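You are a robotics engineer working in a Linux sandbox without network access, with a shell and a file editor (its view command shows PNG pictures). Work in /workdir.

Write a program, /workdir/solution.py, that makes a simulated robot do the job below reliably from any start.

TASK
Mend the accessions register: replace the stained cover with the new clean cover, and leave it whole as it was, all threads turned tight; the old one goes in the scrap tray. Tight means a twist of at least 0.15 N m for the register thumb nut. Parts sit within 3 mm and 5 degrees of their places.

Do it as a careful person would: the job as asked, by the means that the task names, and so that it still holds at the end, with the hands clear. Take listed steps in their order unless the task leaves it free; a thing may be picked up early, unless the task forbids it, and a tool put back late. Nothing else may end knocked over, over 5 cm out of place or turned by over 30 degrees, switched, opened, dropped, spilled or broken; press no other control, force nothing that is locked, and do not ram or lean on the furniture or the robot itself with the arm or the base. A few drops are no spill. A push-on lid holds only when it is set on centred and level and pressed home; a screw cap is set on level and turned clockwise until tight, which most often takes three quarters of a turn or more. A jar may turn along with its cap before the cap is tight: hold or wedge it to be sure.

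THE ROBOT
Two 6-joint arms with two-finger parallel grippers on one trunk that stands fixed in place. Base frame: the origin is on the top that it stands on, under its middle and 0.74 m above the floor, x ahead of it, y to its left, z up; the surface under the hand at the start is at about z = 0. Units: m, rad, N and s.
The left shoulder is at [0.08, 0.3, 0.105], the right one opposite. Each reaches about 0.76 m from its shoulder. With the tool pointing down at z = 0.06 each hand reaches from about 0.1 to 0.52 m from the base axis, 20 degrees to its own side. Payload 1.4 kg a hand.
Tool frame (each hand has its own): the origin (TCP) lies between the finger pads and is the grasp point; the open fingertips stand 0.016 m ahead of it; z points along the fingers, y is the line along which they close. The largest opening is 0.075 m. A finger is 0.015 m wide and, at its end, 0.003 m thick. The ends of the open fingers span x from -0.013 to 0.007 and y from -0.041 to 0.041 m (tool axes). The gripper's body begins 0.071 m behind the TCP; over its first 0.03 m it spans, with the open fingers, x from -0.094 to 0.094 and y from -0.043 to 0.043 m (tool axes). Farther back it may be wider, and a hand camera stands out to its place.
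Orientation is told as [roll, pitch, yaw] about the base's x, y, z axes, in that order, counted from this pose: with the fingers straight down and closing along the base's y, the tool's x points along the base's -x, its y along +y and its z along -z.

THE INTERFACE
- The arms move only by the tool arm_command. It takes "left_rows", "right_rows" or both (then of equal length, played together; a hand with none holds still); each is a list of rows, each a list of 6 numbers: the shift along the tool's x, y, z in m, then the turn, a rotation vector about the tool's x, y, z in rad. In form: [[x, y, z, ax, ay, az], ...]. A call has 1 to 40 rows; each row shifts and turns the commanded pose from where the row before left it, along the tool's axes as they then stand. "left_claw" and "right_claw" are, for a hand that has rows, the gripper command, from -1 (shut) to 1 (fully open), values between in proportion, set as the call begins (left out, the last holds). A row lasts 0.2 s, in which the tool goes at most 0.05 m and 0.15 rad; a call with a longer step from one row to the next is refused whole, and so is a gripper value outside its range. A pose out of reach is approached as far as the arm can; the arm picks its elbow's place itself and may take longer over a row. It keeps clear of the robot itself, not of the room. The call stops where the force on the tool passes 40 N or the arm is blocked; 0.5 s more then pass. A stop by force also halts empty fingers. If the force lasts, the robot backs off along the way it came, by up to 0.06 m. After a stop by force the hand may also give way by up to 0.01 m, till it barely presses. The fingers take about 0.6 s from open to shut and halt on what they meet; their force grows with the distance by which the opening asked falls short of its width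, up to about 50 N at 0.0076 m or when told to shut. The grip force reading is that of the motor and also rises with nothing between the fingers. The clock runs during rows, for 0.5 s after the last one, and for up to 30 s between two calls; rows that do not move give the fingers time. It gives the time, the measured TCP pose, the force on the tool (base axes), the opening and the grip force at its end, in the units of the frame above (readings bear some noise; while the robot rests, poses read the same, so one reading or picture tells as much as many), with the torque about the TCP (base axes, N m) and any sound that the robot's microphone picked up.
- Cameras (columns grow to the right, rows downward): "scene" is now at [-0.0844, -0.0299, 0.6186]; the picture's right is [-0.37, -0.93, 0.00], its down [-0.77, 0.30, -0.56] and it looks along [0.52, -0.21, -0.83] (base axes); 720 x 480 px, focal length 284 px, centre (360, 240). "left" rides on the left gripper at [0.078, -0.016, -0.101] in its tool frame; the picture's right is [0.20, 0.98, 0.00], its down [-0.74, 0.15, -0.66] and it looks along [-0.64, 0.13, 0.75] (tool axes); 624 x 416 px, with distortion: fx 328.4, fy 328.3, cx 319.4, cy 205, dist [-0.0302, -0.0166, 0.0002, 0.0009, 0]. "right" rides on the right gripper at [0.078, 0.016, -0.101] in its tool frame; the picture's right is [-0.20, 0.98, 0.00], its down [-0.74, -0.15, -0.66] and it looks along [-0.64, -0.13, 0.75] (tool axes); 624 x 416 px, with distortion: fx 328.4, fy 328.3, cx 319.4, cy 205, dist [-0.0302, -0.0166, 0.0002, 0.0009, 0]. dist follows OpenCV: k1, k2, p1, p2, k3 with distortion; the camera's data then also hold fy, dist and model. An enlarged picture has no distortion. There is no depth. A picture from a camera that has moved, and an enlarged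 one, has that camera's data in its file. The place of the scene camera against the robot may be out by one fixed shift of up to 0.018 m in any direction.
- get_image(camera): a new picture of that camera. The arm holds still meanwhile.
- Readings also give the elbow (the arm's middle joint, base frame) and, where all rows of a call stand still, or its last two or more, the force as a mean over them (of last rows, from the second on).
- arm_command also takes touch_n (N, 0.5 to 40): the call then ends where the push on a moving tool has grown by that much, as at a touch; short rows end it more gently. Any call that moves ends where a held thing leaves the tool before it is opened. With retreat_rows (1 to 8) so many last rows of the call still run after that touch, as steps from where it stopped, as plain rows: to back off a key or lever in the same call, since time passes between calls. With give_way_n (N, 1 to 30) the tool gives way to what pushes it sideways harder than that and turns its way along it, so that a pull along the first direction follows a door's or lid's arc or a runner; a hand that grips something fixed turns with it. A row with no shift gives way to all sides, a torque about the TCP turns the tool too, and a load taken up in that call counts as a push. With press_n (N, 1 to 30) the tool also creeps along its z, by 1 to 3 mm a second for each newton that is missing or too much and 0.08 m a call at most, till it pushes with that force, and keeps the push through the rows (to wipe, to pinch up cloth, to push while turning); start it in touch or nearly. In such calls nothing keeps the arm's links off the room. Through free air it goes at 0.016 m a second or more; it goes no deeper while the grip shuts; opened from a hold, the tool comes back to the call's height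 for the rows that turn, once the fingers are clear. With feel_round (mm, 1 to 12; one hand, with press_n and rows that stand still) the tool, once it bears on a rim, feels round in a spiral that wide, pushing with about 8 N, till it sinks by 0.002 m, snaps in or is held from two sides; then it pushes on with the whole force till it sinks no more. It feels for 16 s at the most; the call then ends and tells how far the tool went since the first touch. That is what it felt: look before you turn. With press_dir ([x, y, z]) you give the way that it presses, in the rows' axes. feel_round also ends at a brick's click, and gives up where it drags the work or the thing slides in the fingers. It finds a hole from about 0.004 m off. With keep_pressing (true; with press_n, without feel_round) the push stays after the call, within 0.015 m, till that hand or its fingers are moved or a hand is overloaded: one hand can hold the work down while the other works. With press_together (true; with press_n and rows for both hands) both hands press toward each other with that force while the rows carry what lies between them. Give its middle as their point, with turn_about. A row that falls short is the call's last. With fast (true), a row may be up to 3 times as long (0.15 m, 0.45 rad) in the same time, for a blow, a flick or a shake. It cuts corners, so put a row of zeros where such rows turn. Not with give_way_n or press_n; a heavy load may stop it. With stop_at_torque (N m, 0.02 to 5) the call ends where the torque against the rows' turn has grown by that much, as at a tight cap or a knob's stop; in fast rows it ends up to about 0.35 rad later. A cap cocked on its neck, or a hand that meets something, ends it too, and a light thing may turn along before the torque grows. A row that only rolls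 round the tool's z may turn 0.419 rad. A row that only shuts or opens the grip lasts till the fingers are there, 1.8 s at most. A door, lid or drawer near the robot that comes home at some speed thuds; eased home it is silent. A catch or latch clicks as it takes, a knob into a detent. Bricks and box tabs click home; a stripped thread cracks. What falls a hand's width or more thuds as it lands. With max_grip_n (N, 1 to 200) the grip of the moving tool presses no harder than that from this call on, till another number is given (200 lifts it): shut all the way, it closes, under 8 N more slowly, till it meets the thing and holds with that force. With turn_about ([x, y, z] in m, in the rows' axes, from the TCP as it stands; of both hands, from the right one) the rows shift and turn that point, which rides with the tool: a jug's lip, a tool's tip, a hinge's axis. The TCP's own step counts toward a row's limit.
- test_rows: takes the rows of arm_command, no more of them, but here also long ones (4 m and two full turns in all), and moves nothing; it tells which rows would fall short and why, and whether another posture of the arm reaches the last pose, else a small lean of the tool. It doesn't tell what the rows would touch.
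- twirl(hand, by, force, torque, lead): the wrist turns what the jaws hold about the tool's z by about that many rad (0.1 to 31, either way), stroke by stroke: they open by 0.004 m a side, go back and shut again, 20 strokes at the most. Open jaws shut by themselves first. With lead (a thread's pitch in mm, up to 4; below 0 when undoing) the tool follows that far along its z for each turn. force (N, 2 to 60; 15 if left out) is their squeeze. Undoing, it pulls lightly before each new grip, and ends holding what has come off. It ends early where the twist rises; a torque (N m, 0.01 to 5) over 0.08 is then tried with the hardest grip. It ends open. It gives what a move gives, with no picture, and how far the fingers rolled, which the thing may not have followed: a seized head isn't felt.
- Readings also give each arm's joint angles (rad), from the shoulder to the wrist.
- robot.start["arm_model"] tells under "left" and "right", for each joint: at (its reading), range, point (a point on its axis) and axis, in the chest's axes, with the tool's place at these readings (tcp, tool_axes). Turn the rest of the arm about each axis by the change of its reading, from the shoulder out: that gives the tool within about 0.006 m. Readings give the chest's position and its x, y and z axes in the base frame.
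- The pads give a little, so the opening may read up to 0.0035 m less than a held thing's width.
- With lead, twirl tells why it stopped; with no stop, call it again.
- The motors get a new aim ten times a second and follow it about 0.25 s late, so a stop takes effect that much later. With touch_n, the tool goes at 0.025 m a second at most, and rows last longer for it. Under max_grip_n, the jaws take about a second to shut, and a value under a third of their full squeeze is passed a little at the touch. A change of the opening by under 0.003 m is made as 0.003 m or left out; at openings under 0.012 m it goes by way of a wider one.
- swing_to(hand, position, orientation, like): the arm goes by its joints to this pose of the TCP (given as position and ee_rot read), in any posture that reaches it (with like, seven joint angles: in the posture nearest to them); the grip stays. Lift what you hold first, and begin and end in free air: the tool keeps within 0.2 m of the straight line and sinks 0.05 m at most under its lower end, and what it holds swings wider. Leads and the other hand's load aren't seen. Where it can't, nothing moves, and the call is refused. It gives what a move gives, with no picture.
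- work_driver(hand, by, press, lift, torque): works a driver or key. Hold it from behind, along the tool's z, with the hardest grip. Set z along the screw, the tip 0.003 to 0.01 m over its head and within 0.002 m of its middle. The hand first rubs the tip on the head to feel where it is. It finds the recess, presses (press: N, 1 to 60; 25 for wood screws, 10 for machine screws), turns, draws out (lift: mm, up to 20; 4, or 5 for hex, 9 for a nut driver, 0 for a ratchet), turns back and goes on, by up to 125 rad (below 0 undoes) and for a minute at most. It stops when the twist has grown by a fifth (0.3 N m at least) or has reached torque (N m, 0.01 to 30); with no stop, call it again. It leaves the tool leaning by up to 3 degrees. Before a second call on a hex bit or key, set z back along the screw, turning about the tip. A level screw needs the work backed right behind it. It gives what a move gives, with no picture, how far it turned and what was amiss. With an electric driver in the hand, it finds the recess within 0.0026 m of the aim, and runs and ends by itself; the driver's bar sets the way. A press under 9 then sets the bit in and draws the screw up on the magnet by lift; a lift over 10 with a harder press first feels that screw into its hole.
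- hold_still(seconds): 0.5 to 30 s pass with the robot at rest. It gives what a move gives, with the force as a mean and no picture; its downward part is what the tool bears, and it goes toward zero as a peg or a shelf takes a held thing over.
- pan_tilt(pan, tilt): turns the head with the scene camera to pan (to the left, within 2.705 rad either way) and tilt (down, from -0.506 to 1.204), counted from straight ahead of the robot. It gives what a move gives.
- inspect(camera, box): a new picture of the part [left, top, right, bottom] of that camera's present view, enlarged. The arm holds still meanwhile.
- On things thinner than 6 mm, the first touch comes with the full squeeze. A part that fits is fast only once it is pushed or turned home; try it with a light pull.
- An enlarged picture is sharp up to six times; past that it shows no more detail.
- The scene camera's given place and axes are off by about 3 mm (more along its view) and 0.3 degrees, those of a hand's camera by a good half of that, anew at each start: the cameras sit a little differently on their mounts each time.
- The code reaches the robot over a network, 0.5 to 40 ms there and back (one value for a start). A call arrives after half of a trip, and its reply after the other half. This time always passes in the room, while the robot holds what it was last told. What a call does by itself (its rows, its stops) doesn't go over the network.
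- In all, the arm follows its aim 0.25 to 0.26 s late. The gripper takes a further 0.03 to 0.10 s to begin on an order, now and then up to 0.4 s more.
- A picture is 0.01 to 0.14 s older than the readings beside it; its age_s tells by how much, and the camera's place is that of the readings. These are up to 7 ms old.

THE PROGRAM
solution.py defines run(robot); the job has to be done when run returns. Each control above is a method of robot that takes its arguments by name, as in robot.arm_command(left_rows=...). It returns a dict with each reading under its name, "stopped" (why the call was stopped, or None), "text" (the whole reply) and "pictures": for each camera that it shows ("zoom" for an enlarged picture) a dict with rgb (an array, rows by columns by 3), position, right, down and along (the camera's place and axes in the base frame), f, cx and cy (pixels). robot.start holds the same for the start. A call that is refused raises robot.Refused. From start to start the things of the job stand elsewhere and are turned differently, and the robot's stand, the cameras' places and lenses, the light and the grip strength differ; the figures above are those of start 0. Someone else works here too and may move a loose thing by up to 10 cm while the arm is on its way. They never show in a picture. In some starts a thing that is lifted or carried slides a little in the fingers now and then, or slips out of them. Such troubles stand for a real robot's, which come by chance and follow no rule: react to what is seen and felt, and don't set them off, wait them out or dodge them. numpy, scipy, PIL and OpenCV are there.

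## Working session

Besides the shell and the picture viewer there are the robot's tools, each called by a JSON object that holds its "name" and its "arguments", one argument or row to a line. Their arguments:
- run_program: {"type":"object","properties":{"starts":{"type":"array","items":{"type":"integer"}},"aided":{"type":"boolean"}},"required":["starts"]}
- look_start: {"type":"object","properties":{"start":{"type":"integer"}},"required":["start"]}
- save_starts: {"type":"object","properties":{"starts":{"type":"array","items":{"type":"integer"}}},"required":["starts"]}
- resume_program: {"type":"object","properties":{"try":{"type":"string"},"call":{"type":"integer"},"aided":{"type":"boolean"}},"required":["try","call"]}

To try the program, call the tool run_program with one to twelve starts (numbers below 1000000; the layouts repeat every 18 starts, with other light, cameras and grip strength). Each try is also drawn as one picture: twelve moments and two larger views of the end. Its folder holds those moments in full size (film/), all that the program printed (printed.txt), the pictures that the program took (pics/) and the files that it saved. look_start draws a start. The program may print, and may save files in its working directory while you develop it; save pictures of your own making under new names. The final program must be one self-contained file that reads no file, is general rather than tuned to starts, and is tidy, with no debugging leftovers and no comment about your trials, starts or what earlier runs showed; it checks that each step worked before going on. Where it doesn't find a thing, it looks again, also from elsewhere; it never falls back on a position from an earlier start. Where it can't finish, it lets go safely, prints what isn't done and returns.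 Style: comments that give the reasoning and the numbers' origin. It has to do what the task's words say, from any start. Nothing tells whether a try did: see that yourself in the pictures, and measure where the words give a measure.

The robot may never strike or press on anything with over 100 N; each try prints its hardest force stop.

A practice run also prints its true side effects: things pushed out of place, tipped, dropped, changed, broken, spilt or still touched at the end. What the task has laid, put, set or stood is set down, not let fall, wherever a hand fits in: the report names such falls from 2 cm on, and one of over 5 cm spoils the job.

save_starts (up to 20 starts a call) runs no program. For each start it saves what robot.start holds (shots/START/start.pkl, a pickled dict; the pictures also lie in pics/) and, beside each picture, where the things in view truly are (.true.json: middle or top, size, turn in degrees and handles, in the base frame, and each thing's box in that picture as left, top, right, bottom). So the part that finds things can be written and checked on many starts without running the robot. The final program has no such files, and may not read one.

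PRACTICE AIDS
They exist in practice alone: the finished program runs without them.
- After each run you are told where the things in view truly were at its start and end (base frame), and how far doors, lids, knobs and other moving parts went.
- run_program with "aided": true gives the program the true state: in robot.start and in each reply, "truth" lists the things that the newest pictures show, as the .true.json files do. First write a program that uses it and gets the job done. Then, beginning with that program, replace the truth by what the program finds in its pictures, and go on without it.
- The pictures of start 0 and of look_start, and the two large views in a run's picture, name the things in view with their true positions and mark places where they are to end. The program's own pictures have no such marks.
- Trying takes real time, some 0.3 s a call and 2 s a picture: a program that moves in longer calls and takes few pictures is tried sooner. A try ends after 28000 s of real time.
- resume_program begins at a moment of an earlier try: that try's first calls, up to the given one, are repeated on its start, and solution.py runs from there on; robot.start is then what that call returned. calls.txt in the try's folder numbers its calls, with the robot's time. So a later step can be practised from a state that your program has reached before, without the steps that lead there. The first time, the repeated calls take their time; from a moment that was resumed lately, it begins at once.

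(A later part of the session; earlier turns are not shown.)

```bash
cd /workdir && cat src/p6*.py | head -520
```

```text
# ------------------------------------------------------------------------------------- the job

ATTEMPTS = 8             # at each step
OPENING = 0.052          # about a nut or the bar: 12 mm of play to either side
TIGHT = 0.38             # N m as read: up to 0.12 of it is the wrist's friction; the pads slip near 0.55
SEAT_STIFFNESS = 0.26    # N m more for each rad that a nut is turned past its seat
PEEP = 0.05              # a cover held this far along the pages lets the camera see a post behind it
BETWEEN_HOLES = np.array([BAR_X, 0, 0])
# The tool about a nut: tips just over the knurl's foot, nut in the pads' middle.
NUT_GRIP = pointing_down((NUT_HUB + 0.001 + FINGERTIP) * UP, 0) @ pose((0.002, 0, 0))
MOST_LEAN = 0.68         # of the hand about a nut on the table: its body then clears the table by 9 mm
# The open hand's foremost points in the tool's frame: its fingertips, and the front of its body with the jaws' slides.
FINGERTIPS = box_corners((-0.013, -0.003, 0.007), (-OPENING / 2 - 0.003, OPENING / 2 + 0.003), (FINGERTIP,))
OPEN_HAND = np.vstack([FINGERTIPS, box_corners((-0.094, 0.094), np.linspace(-0.07, 0.07, 7), (-0.071,)),
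                       *[(FINGER_OUTLINE + (0, OPENING / 2, 0)) * (1, side, 1) for side in (-1, 1)]])
# A post's cone catches a hole from 1.2 mm off, so tries 1.7 mm apart leave no gaps.
SEARCH = np.vstack([np.zeros((1, 3)), ring(0 * UP, 0.0017, 6)[[0, 3, 1, 4, 2, 5]], np.zeros((1, 3)),
                    ring(0 * UP, 0.0032, 12)])


def leaning_grip(lean):
    """The grip about a nut, turned about the line between the pads."""
    return pose(NUT_MIDDLE * UP, spin((0, lean, 0))) @ pose(-NUT_MIDDLE * UP) @ NUT_GRIP


def bar_grips():
    """Ways to take a cover across its bar, tips 2 mm over the board, each with a cost.

    Tilting the hand along the bar, or taking it off its middle, lengthens the reach.
    """
    for yaw, tilt, along in itertools.product((np.pi / 2, -np.pi / 2), (0, 0.15, -0.15, 0.3, -0.3, 0.45, -0.45),
                                              (0, 0.018, -0.018, 0.032, -0.032)):
        if tilt * along * yaw >= 0:
            tips = pointing_down((BAR_X, along, BOARD + 0.002), yaw) @ pose(rotation=spin((0, tilt, 0)))
            yield tips @ pose((0.002, 0, -FINGERTIP)), abs(tilt) + 15 * abs(along)


class Job(Bench):

    def __init__(self, robot):
        super().__init__(robot)
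        self.worker = self.holder = None      # the arm that turns the nuts, and the other one
        self.holding, self.hold_posture = False, None
        self.missed = []                      # tool poses at which taking a cover has failed
        # numpy raises the last two where a fit is singular or no pose of a path is within reach.
        self.troubles = Trouble, robot.Refused, ValueError, IndexError

    def find_things(self):
        self.survey([self.register, self.old, self.new, self.tray])
        self.room.add(Overhead(self.head, 0), [self.register, self.new, self.tray])
        # The nuts go to the arm that is nearer to the bar, or that the bar faces.
        bar = place(self.register.pose, POSTS.mean(0))
        self.worker = min(self.arms, key=lambda arm: norm(bar - arm.base) + self.register.pose[1, 0] * arm.base[1])
        self.holder = self.worker.other

    def posts_near_first(self):
        return np.argsort(norm(place(self.register.pose, POSTS) - self.worker.base, axis=1))

    # ---- holding the register

    def hold_pose(self):
        """Shut fingertips on the cover's free end, leaning just enough to leave the other hand its room."""
        arm, register = self.holder, self.register.pose
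        sweep, radii = self.worker.body(np.vstack([self.arc(post, np.linspace(0, 1, 9)) for post in (0, 1)]))
        sweep, radii = sweep.reshape(-1, 3), np.tile(radii, len(sweep)) + ARM_GAP
        turns = np.arange(12) * np.pi / 6
        goals, costs = [], []
        for y, lean, toward, yaw in itertools.product((0, 0.055, -0.055), (0.2, 0.4, 0.6, 0.8), turns, turns):
            axes = spin(lean * spin(toward * UP)[0]) @ spin(yaw * UP) @ FINGERS_DOWN
            goals.append(pose((0.085, y, BOARD), axes) @ pose((0.002, 0, -FINGERTIP)))
            costs.append(0.03 * lean + 0.1 * abs(y))
        goals, costs = np.array(goals), np.array(costs)
        angles, reached = arm.solve(register @ goals, margin=0.2)
        reached &= arm.solve(raised(register, 0.03) @ goals)[1]
        if not reached.any():
            raise Trouble('the second hand cannot reach the register')
        goals, costs, angles = goals[reached], costs[reached], angles[reached]
        centres, own = arm.body(angles)
        apart = (cdist(centres.reshape(-1, 3), sweep) - radii).min(1).reshape(len(goals), -1) - own
        above = centres[:, -10:-4, 2] - own[-10:-4] - POST_TOP + SPACE        # wrist, body and camera
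        room = np.min([apart.min(1), above.min(1), self.clearance(arm, angles)], axis=0)
        return goals[np.argmax(np.minimum(room, SPACE) - costs - 0.002 * abs(angles[:, WRIST_ROLL]))]

    def hold(self):
        """Press the register down. It is so light that the turning hand would drag it."""
        arm, register = self.holder, self.register
        if self.holding and arm.pressing:
            return
        self.release()
        self.rest(self.worker)
        grip = self.hold_pose()
        arm.jaws(FULL_OPENING)
        spot = place(register.pose, (0.06, 0, 0.09))
        self.travel(arm, pointing_down(spot, bearing(spot - arm.base)))
        register.lies(register.pose, 0.005)
        self.look(arm, register, tries=THOROUGH)
        arm.jaws(0, 20)
        self.travel(arm, raised(register.pose @ grip, 0.04))
        arm.settle(raised(register.pose @ grip, 0.012), within=0.003)
        self.holding, self.hold_posture = True, arm.angles
        arm.line(raised(register.pose @ grip, -0.005), step=0.005, touching=True)
        self.press()

    def press(self):
        """Wind each joint's spring by the torque that a push of 12 N needs."""
        arm = self.holder
        wind = arm.chain.jacobian(arm.angles, place(arm.read_pose, FINGERTIP * UP)).T @ (-12 * UP) / STIFFNESS
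        goal = arm.angles + wind + np.clip(wind, -FRICTION, FRICTION)
        arm.send(arm.aim + eased(4)[:, None] * (goal - arm.aim))

    def release(self):
        if self.holding:
            self.holding = False
            self.holder.relax()
            self.rise(self.holder)

    # ---- turning nuts

    def nut_foot(self, post):
        """The middle of a nut's underside on its post.

        A seated nut is reckoned 2 mm too high: tips within 2.5 mm of the bar can catch on it.
        """
        turns = THREAD_TURNS if self.turns_out[post] is None else self.turns_out[post]
        return place(self.register.pose, POSTS[post] + PITCH * np.clip(turns, 2, THREAD_TURNS) * UP)

    def arc_poses(self, post, shares):
        """Grips about a nut, from the wrist's clockwise end (share 0) to its other end (share 1)."""
        arm, foot = self.worker, self.nut_foot(post)
        grip = arm.grip if arm.load else NUT_GRIP
        yaws = bearing(foot - arm.base) + np.linspace(-2.2, 2.2, 111)
        angles, reached = arm.solve_leaning([level(foot, yaw) @ grip for yaw in yaws], 0.3)
        yaws = yaws[reached & (abs(angles[:, WRIST_ROLL]) < arm.chain.high[WRIST_ROLL] - 0.07)]
        if len(yaws) < 60 or np.diff(yaws).max() > 0.05:
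            raise Trouble('a thumb nut is out of reach')
        return np.array([level(foot, yaw) @ grip for yaw in yaws[0] + np.asarray(shares) * np.ptp(yaws)])

    def arc(self, post, shares, lift=0.0):
        poses = self.arc_poses(post, shares)
        poses[:, 2, 3] += lift
        angles, reached = self.worker.solve_leaning(poses, 0.4)
        return angles[reached]

    def share_now(self, post):
        ends = tool_yaw(self.arc_poses(post, (0, 0.5, 1)))
        return 0.5 + wrap(tool_yaw(self.worker.tool) - ends[1]) / ((ends[2] - ends[0]) % (2 * np.pi))

    def viewing_grip(self, post):
        """The grip, in the register's frame, at which the hand is upright and its camera faces the cover."""
        shares = np.linspace(0.2, 0.8, 13)
        poses = self.arc_poses(post, shares)
        upright = self.worker.solve(raised(poses, 0.012), margin=0.08)[1]
        grips = inv(self.register.pose) @ poses
        facing = grips[:, :2, 0] @ POSTS[post, :2] / norm(POSTS[post, :2])
        return grips[np.argmax(3 * upright + facing - 2 * abs(shares - 0.5))]

    def reach_nut(self, post):
        self.hold()
        self.register.lies(self.register.pose, 0.003)
        self.approach(self.worker, self.register, self.viewing_grip(post), OPENING)

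    def swing_round(self, post, share, lift, **options):
        """Take the hand along its arc to that share; a second time if the first is cut short."""
        for _ in range(2):
            start = self.share_now(post)
            steps = eased(int((14 if options.get('fast') else 36) * abs(share - start)) + 2)
            if self.worker.follow(self.arc(post, start + steps * (share - start), lift(steps)), **options):
                return
            if not self.holder.pressing:      # a stop slackens both arms
                self.press()
        if abs(self.share_now(post) - share) > 0.05:
            raise Trouble('the hand was stopped as it turned')

    def wind_back(self, post, share):
        """Open the jaws and swing them round the nut, 5 mm higher on the way so as not to catch the bar."""
        arm, goal = self.worker, self.arc_poses(post, [share])[0]
        self.swing_round(post, share, lambda steps: np.minimum(0.02 * np.sin(np.pi * steps), 0.005),
                         opening=OPENING, wait=1, fast=True)
        # A free swing ends within 6 mm of its goal.
        if norm(gap(arm.tool, goal)[:3]) > 0.012:
            raise Trouble('a finger has caught on the register')
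        # The register creeps a little with each stroke. Not every view shows enough of it.
        arm.measure(self.register, arm.picture())
        arm.settle(self.arc_poses(post, [share])[0], within=0.003)

    def grip_nut(self, force):
        """The pads give a little. Jaws that are too low read the bar's width, which is 3.6 mm more."""
        self.worker.jaws(0, force)
        if not -0.004 < self.worker.width - 2 * NUT_RADIUS < 0.0018:
            raise Trouble('the jaws missed a thumb nut')

    def stroke(self, post, share, fast=False):
        """Turn the gripped nut till the wrist is at that share of its arc."""
        arm = self.worker
        before = tool_yaw(arm.tool) - bearing(self.nut_foot(post) - arm.base)
        self.swing_round(post, share, lambda steps: 0, touching=True, fast=fast)
        after = tool_yaw(arm.tool) - bearing(self.nut_foot(post) - arm.base)
        self.turns_out[post] += (wrap(after) - wrap(before)) / (2 * np.pi)

    def comes_off(self):
        """Pull the gripped nut up by 12 mm. The register may come along, so the camera tells if it stays behind."""
        arm, register = self.worker, self.register
        start, lying = arm.tool, register.pose
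        arm.line(raised(start, 0.012), step=0.004, lean=0.3, touching=True)
        if arm.width < 0.018:
            raise Trouble('a thumb nut has slipped')
        register.lies(lying, 0.002, tilt=0.04)
        seen = arm.measure(register, self.view_of(arm, register, lying), tries=10)
        risen = (inv(register.pose) @ arm.tool - inv(lying) @ start)[2, 3]
        register.lies(lying, 0.002)
        # Unseen, the arm's own yielding must tell: the register's weight holds it back by 5 mm or more.
        if risen > (0.004 if seen else 0.008):
            return True
        arm.line(start, step=0.004, lean=0.3, touching=True)
        return False

    def unscrew(self, post):
        """Ends with the free nut in the jaws."""
        arm = self.worker
        while self.turns_out[post] < 3 * THREAD_TURNS:
            self.wind_back(post, 0)
            self.grip_nut(30)
            self.register.edges = register_edges
            self.stroke(post, 1, fast=True)
            if self.turns_out[post] > THREAD_TURNS and self.comes_off():
                self.turns_out[post] = None
                arm.load, arm.held = self.nuts[post], inv(NUT_GRIP @ arm.mount)
                self.lift(arm)
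                # Turned back here, where that is known to clear the other arm.
                height = arm.load_pose[2, 3] - self.nut_foot(post)[2]
                self.swing_round(post, 0.5, lambda steps: height)
                self.check_load(arm)
                return
        raise Trouble('a thumb nut does not come off')

    @property
    def twist(self):
        """How hard the nut resists a clockwise turn."""
        return self.worker.reading('moment')[2]

    def tighten(self, post):
        """Turn the gripped nut on in small steps till it is tight, with a new grip where the arc ends."""
        step = 0.08
        self.grip_nut(50)
        while self.turns_out[post] > -THREAD_TURNS:
            # The whole arc is about 4 rad.
            if self.share_now(post) < step / 4:
                self.wind_back(post, 1)
                self.grip_nut(50)
                step = 0.08
            self.stroke(post, self.share_now(post) - step / 4)
            if self.twist > TIGHT:
                return
            step = np.clip((TIGHT - self.twist) / SEAT_STIFFNESS, 0.1, 0.8)
        raise Trouble('a thumb nut does not get tight')

    def screw_down(self, post):
        """Run a nut down in quick strokes till it resists or the next one could reach its seat; then tighten it."""
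        while self.turns_out[post] > 0.8 and self.twist < 0.2:
            self.wind_back(post, 1)
            self.grip_nut(30)
            self.stroke(post, 0, fast=True)
        self.tighten(post)
        if self.turns_out[post] > THREAD_TURNS / 2:
            self.unscrew(post)
            raise Trouble('a thumb nut was tight before it was down')
        self.turns_out[post] = 0.0

    def leave_nut(self):
        self.worker.jaws(OPENING)
        self.rise(self.worker)

    # ---- moving nuts

    def loose_nuts(self):
        return [nut for nut, turns in zip(self.nuts, self.turns_out) if turns is None and nut is not self.worker.load]

    def crowding(self, nut, tools):
        """How short of 12 mm of room the open hand is at these poses; each low thing that it touches counts 1."""
        points = place_in_each(tools, OPEN_HAND)
        other = self.nut_place(1 - self.nuts.index(nut))
        rooms = [np.maximum(abs(self.tray.distance(points)) - 0.003, points[..., 2] - TRAY_RIM)]
        for frame, *size in self.surfaces() + [(pose(other + NUT_HEIGHT * UP), *nut.half_size)]:
            local = place(inv(frame), points)
            rooms.append(np.maximum(outside(local, *size), local[..., 2]))
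        return (np.maximum(1 - np.min(rooms, axis=2) / 0.012, 0) ** 2).sum(0)

    def room_while_held(self, angles):
        """The worker's room at these postures, both as things stand and while the other hand holds the register."""
        return np.minimum(*[self.clearance(self.worker, angles, other_angles=posture)
                            for posture in (self.holder.angles, self.hold_posture)])

    def is_handy(self, nut):
        """Upright on the bare table, where the hand can take it while the register is held."""
        foot = nut.pose[:3, 3]
        room = min(thing.distance(foot) for thing in (self.register, self.old, self.new, self.tray))
        angles, costs = self.postures_over(foot, NUT_GRIP[2, 3], most_lean=0.1)
        return (nut.pose[2, 2] > 0.98 and foot[2] < 0.008 and room > 0.02
                and (self.room_while_held(angles)[costs < np.inf] > SPACE / 2).any())

    def parking_place(self, lean=0.0):
        """The nearest bit of table with room for the hand at that lean, by preference one that is seen to be bare."""
        arm, overhead = self.worker, Overhead(self.scene(), 0)
        taken = binary_opening(overhead.seen & ~overhead.wood) | ~self.room.table
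        free = np.min([thing.distance(GRID) for thing in (self.register, self.new, self.tray, *self.loose_nuts())]
                      + [CELL * distance_transform_edt(~taken) + 0.01], axis=0)
        radius = norm(GRID - arm.base[:2], axis=2)
        # The wrist can lean far outward and to the sides, but not inward.
        turns = np.linspace(-1.6, 1.6, 5) if abs(lean) > 0.15 else [0]
        spots = GRID[(free > 0.045) & (radius > 0.19) & (radius < 0.4) & (norm(GRID, axis=2) > 0.17)][::5 * len(turns)]
        if not len(spots):
            raise Trouble('there is no room to put a nut down')
        frames = np.array([level((*spot, 0), bearing(spot - arm.base[:2]) + turn) for spot in spots for turn in turns])
        spots, tools = frames[:, :3, 3], frames @ leaning_grip(lean)
        angles, reached = arm.solve(tools)
        reached &= arm.solve(raised(frames, 0.03) @ NUT_GRIP)[1]
        unseen = distance_transform_edt(overhead.seen)[cells(spots)] * CELL < 0.02
        room = np.minimum(self.room_while_held(angles), 1.5 * SPACE)
        costs = norm(spots - arm.tool[:3, 3], axis=1) + 0.1 * unseen - 10 * room + self.crowding(arm.load, tools)
        return frames[np.argmin(costs + 10 * (room < 0.005) + 100 * ~reached)]

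    def park_nut(self):
        arm, nut, goal = self.worker, self.worker.load, self.parking_place()
        self.carry(arm, goal)
        self.put_down(arm, goal, OPENING)
        self.look(arm, nut, tries=THOROUGH)

    def nut_grip(self, nut, leans):
        """A tool pose across a nut's knurl, tips on what it lies on: as near its axis as the leans and room allow."""
        arm, foot = self.worker, place(nut.pose, NUT_MIDDLE * UP) - NUT_MIDDLE * UP
        turns, leans = np.reshape(np.meshgrid(np.linspace(-2, 2, 41), leans), (2, -1))
        tools = np.array([level(foot, bearing(foot - arm.base) + turn) @ leaning_grip(lean)
                          for turn, lean in zip(turns, leans)])
        floor = max(place(nut.pose, nut.corners(0))[:, 2].min(), 0)
        if self.top and floor > PAGES_TOP and abs(place(inv(self.register.pose), foot)[0] - BAR_X) < BAR_HALF:
            floor = PAGES_TOP + BAR_TOP + 0.006       # any lower, fingers that straddle the bar would shut on it
        tools[:, 2, 3] += floor - place_in_each(tools, FINGERTIPS)[..., 2].min(1)
        angles, reached = arm.solve_leaning(tools, 0.3)
        if not reached.any():
            raise Trouble('a thumb nut is out of reach')
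        tools = arm.tool_at(angles)
        _, across, along = (nut.pose[:3, 2] @ tools[:, :3, :3]).T
        costs = np.arccos(np.clip(-along, -1, 1)) + 3 * abs(across) + 0.1 * abs(turns) + self.cramped(arm, angles)
        return tools[np.argmin(costs + self.crowding(nut, raised(tools, 0.003)) + 100 * ~reached)]

    def pick_nut(self, nut):
        arm, grip = self.worker, self.nut_grip(nut, leans=[0])
        nut.lies(level(nut.pose[:3, 3], tool_yaw(grip)), 0.003)
        self.approach(arm, nut, NUT_GRIP, OPENING)
        self.take(arm, nut, 2 * NUT_RADIUS, 50)
        self.lift(arm)

    def postures_over(self, point, height, most_lean=0.7):
        """The hand over a point at eleven yaws, leaning outward where reach or room demand it.

        Each posture has a cost, most of all where the register hides the point from the camera.
        """
        arm, over = self.worker, level((*point[:2], height), bearing(point - self.worker.base))
        turns, leans = np.reshape(np.meshgrid(np.linspace(-2, 2, 11), np.linspace(0, most_lean, 8)), (2, -1))
        angles, reached = arm.solve([over @ pose(rotation=spin((0, -lean, 0))) @ pointing_down(0 * UP, turn)
                                     for turn, lean in zip(turns, leans)])
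        eyes = (arm.tool_at(angles) @ arm.mount)[:, :3, 3]
        at_bar_height = point + (eyes - point) * (PAGES_TOP + BAR_TOP - point[2]) / (eyes[:, 2:] - point[2])
        hidden = np.clip(1 - self.register.distance(at_bar_height) / NUT_RADIUS, 0, 2)
        costs = np.where(reached, 0.1 * turns ** 2 + 0.5 * leans + hidden + self.cramped(arm, angles), np.inf)
        best = 11 * costs.reshape(-1, 11).argmin(0) + np.arange(11)
        return angles[best], costs[best]

    def view_from(self, posture, around=None):
        """A picture from the open hand, placed in the base frame."""
        self.worker.jaws(FULL_OPENING)
        self.swing(self.worker, posture)
        view = self.worker.picture(around)
        view.pose = self.worker.camera()
        return view

    def find_nut(self, nut):
        """The head cannot see behind the register or the tray's rim; then the hand looks from several sides."""
        if self.survey([nut]):
            return
        angles, costs = self.postures_over(nut.pose[:3, 3], 0.14)
        for side in (0, 10, 3, 7):
            if costs[side] < 10 and self.spot_nut(nut, self.view_from(angles[side])):
                return
        raise Trouble('a thumb nut cannot be found')

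    def examine(self, nut):
        """Look at a nut from two sides, a quarter turn apart, to see how it lies."""
        middle = place(nut.pose, NUT_MIDDLE * UP)
        angles, costs = self.postures_over(middle, 0.085)
        costs = costs[:-4] + costs[4:]
        for first in [first for first in np.argsort(costs)[:3] if costs[first] < np.inf]:
            found = fit_fallen_nut([self.view_from(angles[side], middle) for side in (first, first + 4)], middle)
            if found is not None:
                nut.lies(found, 0.002, tilt=0.02)
                return
        raise Trouble('a thumb nut cannot be made out')

    def turn_over(self, nut):
        """Take a nut with the hand leaning one way, and put it on the table with the hand leaning the other way."""
        arm, grip = self.worker, self.nut_grip(nut, leans=np.linspace(-MOST_LEAN, MOST_LEAN, 9))
        self.travel(arm, raised(grip, 0.07))
        arm.jaws(OPENING)
        for height in (0.025, 0.01):
            arm.settle(raised(grip, height), within=height / 5)
            if arm.pressing:
                raise Trouble('the hand cannot get down to a thumb nut')
        # Its height is known only to 4 mm, so the fingertips feel for what it lies on.
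        arm.line(raised(grip, -0.004), step=0.004, touching=True)
        self.grip_nut(50)
        in_hand = inv(arm.tool) @ nut.pose
        sideways, _, upward = (NUT_GRIP @ in_hand)[:3, 2]
        lean = -np.clip(np.arctan2(sideways, upward), -MOST_LEAN, MOST_LEAN)
        # On its way it is treated as if it stood upright in the jaws.
        arm.load, arm.held = nut, inv(NUT_GRIP @ arm.mount)
        # The hand may have leant for lack of room, so it rises first, and may step aside as it straightens.
        upright = self.lifted(arm)
        arm.line(raised(arm.tool, (upright - arm.tool)[2, 3]), step=0.005, lean=0.3)
        self.make_room(arm, upright)
        goal = self.parking_place(lean)
        self.move_load(arm, goal)
        tool = goal @ leaning_grip(lean)
        lowest = place(tool, np.vstack([FINGERTIPS, place(in_hand, nut.corners(0))]))[:, 2].min()
        arm.line(raised(tool, 0.012 - lowest))
        arm.line(raised(tool, -0.003 - lowest), step=0.004, touching=True)
        self.let_go(arm, OPENING)

    def stand_up(self, nut):
        """Get a nut that has fallen to stand on its hub on the bare table.

        One regrip turns it by up to 78 degrees: from its face to its side, or from there to its hub.
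        """
        for _ in range(5):
            self.find_nut(nut)
            self.examine(nut)
            if self.is_handy(nut):
                nut.lies(level((*nut.pose[:2, 3], 0), 0), 0.003)
                self.look(self.worker, nut, tries=8)
                return
            self.turn_over(nut)
        raise Trouble('a thumb nut does not stand upright')

    def take_nuts_off(self):
        for post in self.posts_near_first():
            if self.turns_out[post] is not None:
                self.reach_nut(post)
                self.unscrew(post)
                self.park_nut()

    def start_nut(self, post):
        """Set the nut in the jaws on its post and turn it till its thread holds."""
        arm, register = self.worker, self.register
        sunk = self.viewing_grip(post) @ inv(arm.grip)
        on_tip = level((*POSTS[post, :2], POST_TOP - PAGES_TOP), heading(sunk))
        self.carry(arm, register.pose @ on_tip)
        register.lies(register.pose, 0.003)
        for offset in SEARCH:
            self.look(arm, register, tries=THOROUGH)
            arm.settle(raised(register.pose @ on_tip @ pose(offset), 0.005) @ arm.grip)
            for _ in range(3):
                self.look(arm, register, tries=3)
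                if arm.take_aim(register.pose @ on_tip @ pose(offset), 0 * UP):
                    break
            self.turns_out[post] = THREAD_TURNS
            arm.dip(register.pose @ on_tip, 0 * UP, POST_CONE + 0.003)
            # Once the nut is over the cone, 0.1 rad clockwise makes its thread bite.
            arm.turn_load(-0.3)
            self.look(arm, register, tries=3)
            if not self.comes_off():
                arm.load = None
                self.stroke(post, 0)
                return
            self.turns_out[post] = None
            self.lift(arm)
            self.carry(arm, register.pose @ on_tip)
        raise Trouble('a thumb nut does not go on its post')

    def put_nuts_on(self):
        """The far one first, so that no nut is carried over the other."""
        for nut in self.loose_nuts():
            if not (nut.witness and self.is_handy(nut)):
                self.stand_up(nut)
        for post in self.posts_near_first()[::-1]:
            if self.turns_out[post] is None:
                self.hold()
                self.pick_nut(self.nuts[post])
                self.start_nut(post)
            elif self.turns_out[post] != 0:
                self.reach_nut(post)
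            else:
                continue
            self.screw_down(post)
            self.leave_nut()

    def tighten_in_turn(self):
        """Each nut squeezes the pages and so slackens the other: go on till one needs hardly any more."""
        for post in np.tile(self.posts_near_first()[::-1], 2):
            self.reach_nut(post)
            self.turns_out[post] = 0.0
            self.tighten(post)
            self.leave_nut()
            if -self.turns_out[post] * 2 * np.pi * SEAT_STIFFNESS < 0.08:
                break

    # ---- moving covers

    def grip_costs(self, arm, covers):
        """For each cover pose and each grip, the cost of working there; infinite if out of reach."""
        grips, costs = map(np.array, zip(*bar_grips()))
        lifted = covers.copy()
        lifted[:, 2, 3] = np.maximum(self.carrying_height(self.new, covers), covers[:, 2, 3] + 0.015)
        angles, reached = arm.solve((lifted[:, None] @ grips).reshape(-1, 4, 4), margin=0.07)
        result = np.full(len(reached), np.inf)
        which = np.flatnonzero(reached)
        if len(which):
            low, reached = arm.solve(covers[which // len(grips)] @ grips[which % len(grips)], margin=0.07)
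            reached &= arm.own_room(low) > 0.004
            cramped = np.maximum(SPACE - np.minimum(self.clearance(arm, angles[which]), self.clearance(arm, low)), 0)
            result[which] = np.where(reached, costs[which % len(grips)] + 25 * cramped, np.inf)
        return result.reshape(len(covers), -1)
```

```bash
cd /workdir && sed -n 520,800p src/p6*.py
```

```text
        return result.reshape(len(covers), -1)

    def on_pages(self):
        """Shifted by 0.08 m, a cover is clear of the posts and its middle still 0.02 m within the pages' end."""
        return [self.register.pose @ pose((shift, 0, 0)) for shift in (0.06, 0.08)]

    def table_room(self, cover, poses):
        """How far a cover at these poses is from the other things, the robot's feet and the table's edge."""
        rims = place_in_each(poses, COVER_RIM)
        rooms = [np.where(self.room.table[cells(rims)], self.room.clearance(rims), -1).min(1)]
        rooms += [thing.distance(rims).min(1) for thing in (self.register, self.tray, self.old, self.new)
                  if thing is not cover and thing is not self.top]
        round_things = [(nut.pose[:3, 3], NUT_RADIUS) for nut in self.loose_nuts()]
        for point, radius in round_things + [(POLE[0], 0.05)] + [(arm.base, 0.085) for arm in self.arms]:
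            local = ((point - poses[:, :3, 3])[:, None] @ poses[:, :3, :3])[:, 0]
            rooms.append(outside(local, *COVER_SIZE) - radius)
        return np.min(rooms, axis=0)

    def stopovers(self, cover):
        """Poses at which a cover can be laid down for a new grip: on bare table, or on the bare pages."""
        steps = np.arange(-0.16, 0.161, 0.04)
        poses = np.array([level((*(cover.pose[:2, 3] + (x, y)), 0), yaw)
                          for x in steps for y in steps for yaw in np.arange(16) * np.pi / 8])
        return np.array([*poses[self.table_room(cover, poses) > 0.025], *self.on_pages()])

    def plan(self, cover, goals):
        """The arm, grip and pose for a cover's next move to one of the goals, and whether it is the last.

        A goal is a row of poses that one grip must reach.
        """
        grips = np.array([grip for grip, _ in bar_grips()])
        shunned = sum(0.5 * (abs(cover.pose @ grips - tool) < 0.02).all((1, 2)) for tool in self.missed)
        here = {arm: self.grip_costs(arm, cover.pose[None])[0] + shunned for arm in self.arms}
        there = {arm: np.array([self.grip_costs(arm, goal).max(0) for goal in goals]) for arm in self.arms}
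        arm = min(self.arms, key=lambda either: (here[either] + there[either]).min())
        costs = here[arm] + there[arm]
        goal, grip = np.unravel_index(costs.argmin(), costs.shape)
        best, least = (arm, grips[grip], goals[goal, 0], True), costs.min()
        # Laying the cover down on the way is worth it only to avoid a very awkward grip.
        if least > 1.5:
            stops = self.stopovers(cover)
            at_stop = {arm: self.grip_costs(arm, stops) for arm in self.arms}
            onward = np.min([(at_stop[arm] + there[arm].min(0)).min(1) for arm in self.arms], axis=0)
            onward += 1 + np.array([norm(gap(cover.pose, stop) * [2, 2, 0, 0, 0, 0.2]) for stop in stops])
            for arm in self.arms:
                costs = here[arm] + at_stop[arm] + onward[:, None]
                stop, grip = np.unravel_index(costs.argmin(), costs.shape)
                if costs.min() < least:
                    best, least = (arm, grips[grip], stops[stop], False), costs.min()
        if least == np.inf:
            raise Trouble(f'the {cover.name} is out of reach')
        return best

    def pick_cover(self, arm, cover, grip):
        self.rest(arm.other)
        # On the register, the pages hide the edges of the board.
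        cover.edges = register_edges if cover.pose[2, 3] > 0.015 else cover_edges
        cover.doubt, cover.witness = np.maximum(cover.doubt, [0.005, 0.005, 0, 0, 0, 0.03]), None
        self.approach(arm, cover, grip, OPENING)
        self.take(arm, cover, 2 * BAR_HALF, 50)
        if cover is self.top:
            self.register.lies(level((*cover.pose[:2, 3], PAGES_TOP), heading(cover.pose)), 0.003)
            self.bind(None)
        if cover.pose[2, 3] > 0.008:
            cover.pose = self.on_pages()[0]        # where to lay it if it has to be put back
        self.lift(arm)
        cover.edges = cover_edges
        self.check_load(arm)

    def bring(self, cover, goals):
        """Get a cover into a hand that can take it to one of the goals. Returns that arm and goal."""
        self.draw_near(cover)
        for _ in range(3):
            arm, grip, goal, last = self.plan(cover, goals)
            self.missed.append(cover.pose @ grip)
            self.pick_cover(arm, cover, grip)
            self.missed.pop()
            if last:
                return arm, goal
            self.carry(arm, goal)
            self.put_down(arm, goal, OPENING)
            self.rest(arm)
        raise Trouble(f'the {cover.name} cannot be brought to its place')

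    def slide_plan(self, cover):
        """The arm, its grip on the board and the shift that bring a cover's bar well within reach, if that helps."""
        arm = min(self.arms, key=lambda either: norm(cover.pose[:3, 3] - either.base))
        as_it_lies = min(self.grip_costs(either, cover.pose[None]).min() for either in self.arms)
        if cover.pose[2, 3] > 0.002 or as_it_lies < 0.5:
            return None
        shifts = np.vstack([ring(0 * UP, radius) for radius in np.arange(0.03, 0.19, 0.03)])
        goals, halfway = (np.array([pose(part * shift) @ cover.pose for shift in shifts]) for part in (1, 0.5))
        least = min(self.table_room(cover, cover.pose[None])[0], 0.02)
        free = np.minimum(self.table_room(cover, goals), self.table_room(cover, halfway)) >= least
        costs = np.where(free, self.grip_costs(arm, goals).min(1) + 3 * norm(shifts, axis=1), np.inf)
        # The fingers are to press as near to the cover's middle as they can, with the camera facing it.
        grips = np.array([pointing_down((x, y, BOARD + FINGERTIP), yaw) for x in (0, 0.04, 0.08, -0.04)
                          for y in (0, 0.03, -0.03) for yaw in np.arange(8) * np.pi / 4])
        awkward = 5 * norm(grips[:, :2, 3], axis=1) + 2 * (grips[:, :2, 0] * grips[:, :2, 3]).sum(1)
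        for frame in (cover.pose, goals[costs.argmin()]):
            angles, reached = arm.solve(frame @ grips, margin=0.15)
            awkward += np.where(reached, self.cramped(arm, angles), np.inf)
        if costs.min() < as_it_lies and awkward.min() < np.inf:
            return arm, grips[awkward.argmin()], shifts[costs.argmin()]
        return None

    def draw_near(self, cover):
        """Press the open fingertips on a cover whose bar is too near or too far, and drag it over the table."""
        for _ in range(2):
            move = self.slide_plan(cover)
            if move is None:
                return
            arm, grip, shift = move
            self.rest(arm.other)
            self.approach(arm, cover, raised(grip, 0.004), OPENING)
            # Aimed 8 mm too low, the arm presses with about 5 N; the drag then leaves it 0.02 m behind its aim.
            start, far = arm.tool, shift * (1 + 0.02 / norm(shift))
            steps = np.vstack([np.outer(eased(3), -0.008 * UP), np.outer(eased(20), far) - 0.008 * UP])
            path, reached = arm.solve_leaning([pose(step) @ cover.pose @ grip for step in steps], 0.1)
            arm.follow(path[reached], touching=True)
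            cover.lies(pose(gap(start, arm.tool)[:3] * [1, 1, 0]) @ cover.pose, 0.005)
            self.rise(arm)
            self.look(arm, cover, tries=THOROUGH)

    def over_posts(self):
        return np.array([[self.register.pose @ pose((PEEP, 0, 0)), self.register.pose]])

    def in_tray(self):
        """Shifted toward its free end, a cover leaves the outer finger room inside the rim."""
        return np.array([[self.tray.pose @ level(TRAY_FLOOR * UP, yaw) @ pose((0.006, 0, 0))] for yaw in (0, np.pi)])

    def draw_near_new_cover(self):
        """Done first, while no nuts lie in its way; and no nut comes off unless the job can be finished."""
        self.draw_near(self.new)
        self.plan(self.new, self.over_posts())

    def old_cover_is_scrapped(self):
        """Flat, and within the tray's outline."""
        rim = place(self.old.pose, COVER_RIM)
        return self.top is not self.old and self.tray.distance(rim).max() < 0.002 and rim[:, 2].max() < 0.016

    def scrap_old_cover(self):
        self.release()
        self.survey([self.register, self.old, self.new, self.tray])
        if self.old_cover_is_scrapped():
            return
        arm, goal = self.bring(self.old, self.in_tray())
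        for _ in range(3):
            self.carry(arm, goal)
            # The tray may have been moved meanwhile; its rim shows all round the cover.
            self.scene()
            self.spot_tray()
            before, goal = goal, min(self.in_tray()[:, 0], key=lambda frame: abs(gap(goal, frame)[5]))
            if norm(gap(before, goal)[:2]) < 0.01:
                break
        self.put_down(arm, goal, 0.04)
        self.survey([self.register, self.old, self.new, self.tray])
        if not self.old_cover_is_scrapped():
            raise Trouble('the stained cover is not in the tray')

    def slide_down(self, arm):
        """Lower a cover whose holes have found the posts, 6 mm at a time: pushed harder, it binds on them."""
        for _ in range(10):
            middle = place(arm.load_pose, BETWEEN_HOLES)
            flat = level(middle, heading(self.register.pose)) @ pose(-BETWEEN_HOLES)
            if middle[2] < PAGES_TOP + 0.004:
                self.register.lies(raised(flat, PAGES_TOP - middle[2]), 0.003)
                return True
            arm.jiggle(raised(flat, -0.006) @ arm.grip)
        return False

    def fit_new_cover(self):
        """Its holes have 0.8 mm of play, so once it is down on both posts it is within 2.6 mm and 1.1 degrees."""
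        if self.top is self.new:
            return
        register = self.register
        arm, _ = self.bring(self.new, self.over_posts())
        for offset in SEARCH:
            self.carry(arm, self.over_posts()[0, 0])
            register.lies(register.pose, 0.004)
            self.look(arm, register, tries=THOROUGH)
            on_tips = raised(register.pose, POST_TOP - PAGES_TOP) @ pose(offset)
            arm.settle(raised(on_tips, 0.007) @ arm.grip)
            arm.take_aim(on_tips, BETWEEN_HOLES)
            arm.dip(on_tips, BETWEEN_HOLES, 0.008)
            self.check_load(arm)
            if place(arm.load_pose, BETWEEN_HOLES)[2] < POST_TOP - 0.0035 and self.slide_down(arm):
                self.put_down(arm, register.pose, OPENING)
                self.bind(self.new)
                self.look(arm, register, tries=THOROUGH)
                return
            self.lift(arm)
        raise Trouble('the clean cover does not go on the posts')

    # ---- ending, and starting afresh

    def check_all(self):
        """With the hands folded away, see that all is where it belongs."""
        self.release()
        self.survey([self.register, self.old, self.tray])
        if not self.old_cover_is_scrapped():
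            self.scrap_old_cover()

    def set_down(self, arm):
        """Put a load where it can safely lie; failing that, lower it on the spot till it touches."""
        try:
            self.check_load(arm)
            self.lift(arm)
            if arm.load in self.nuts:
                self.park_nut()
            else:
                goal = arm.load.pose
                self.carry(arm, goal)
                self.put_down(arm, goal, OPENING)
        except Trouble:
            if arm.load and arm.width > 0.018:
                arm.line(raised(arm.tool, -arm.load_pose[2, 3]), step=0.004, lean=0.3, touching=True, touch_n=8)
            if arm.load:
                self.let_go(arm, OPENING)

    def free_hands(self):
        for arm in self.arms:
            if arm.load in self.nuts and self.turns_out[self.nuts.index(arm.load)] is not None:
                arm.load = None               # it may be on its thread
            if arm.load:
                self.set_down(arm)
            elif not (self.holding and arm is self.holder):
                if arm.width < OPENING - 0.005:
                    arm.jaws(OPENING)
                self.rise(arm)
        self.release()

    def start_afresh(self):
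        """After a trouble: empty the hands and find everything anew."""
        self.free_hands()
        if self.worker:
            self.survey([self.register, self.old, self.new, self.tray, *self.nuts])
            for nut in self.loose_nuts():
                if nut.pose[2, 3] > 0.002:        # on something, and so in the way
                    self.stand_up(nut)

    def attempt(self, step):
        """Every step can be taken up again from wherever a trouble has left it."""
        for retry in range(ATTEMPTS):
            try:
                if retry:
                    self.start_afresh()
                if retry == 3:                # by now a false calibration is as likely as bad luck
                    for arm in self.arms:
                        arm.doubt = arm.doubt + Arm.FIRST_DOUBT / 2
                step()
                return True
            except self.troubles as trouble:
                print(f'Trouble: {trouble}')
        return False


def run(robot):
    job = Job(robot)
    steps = [('finding the parts', job.find_things),
             ('getting the clean cover within reach', job.draw_near_new_cover),
             ('taking the thumb nuts off', job.take_nuts_off),
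             ('laying the stained cover in the scrap tray', job.scrap_old_cover),
             ('fitting the clean cover', job.fit_new_cover),
             ('screwing the thumb nuts on', job.put_nuts_on),
             ('tightening them in turn', job.tighten_in_turn),
             ('the last check', job.check_all)]
    while steps and job.attempt(steps[0][1]):
        steps.pop(0)
    if not steps:
        print('The register is mended and the stained cover is in the scrap tray.')
        return
    try:
        job.free_hands()
    except job.troubles as trouble:
        print(f'Trouble: {trouble}')
    print('Not done: ' + '; '.join(name for name, _ in steps) + '.')
```

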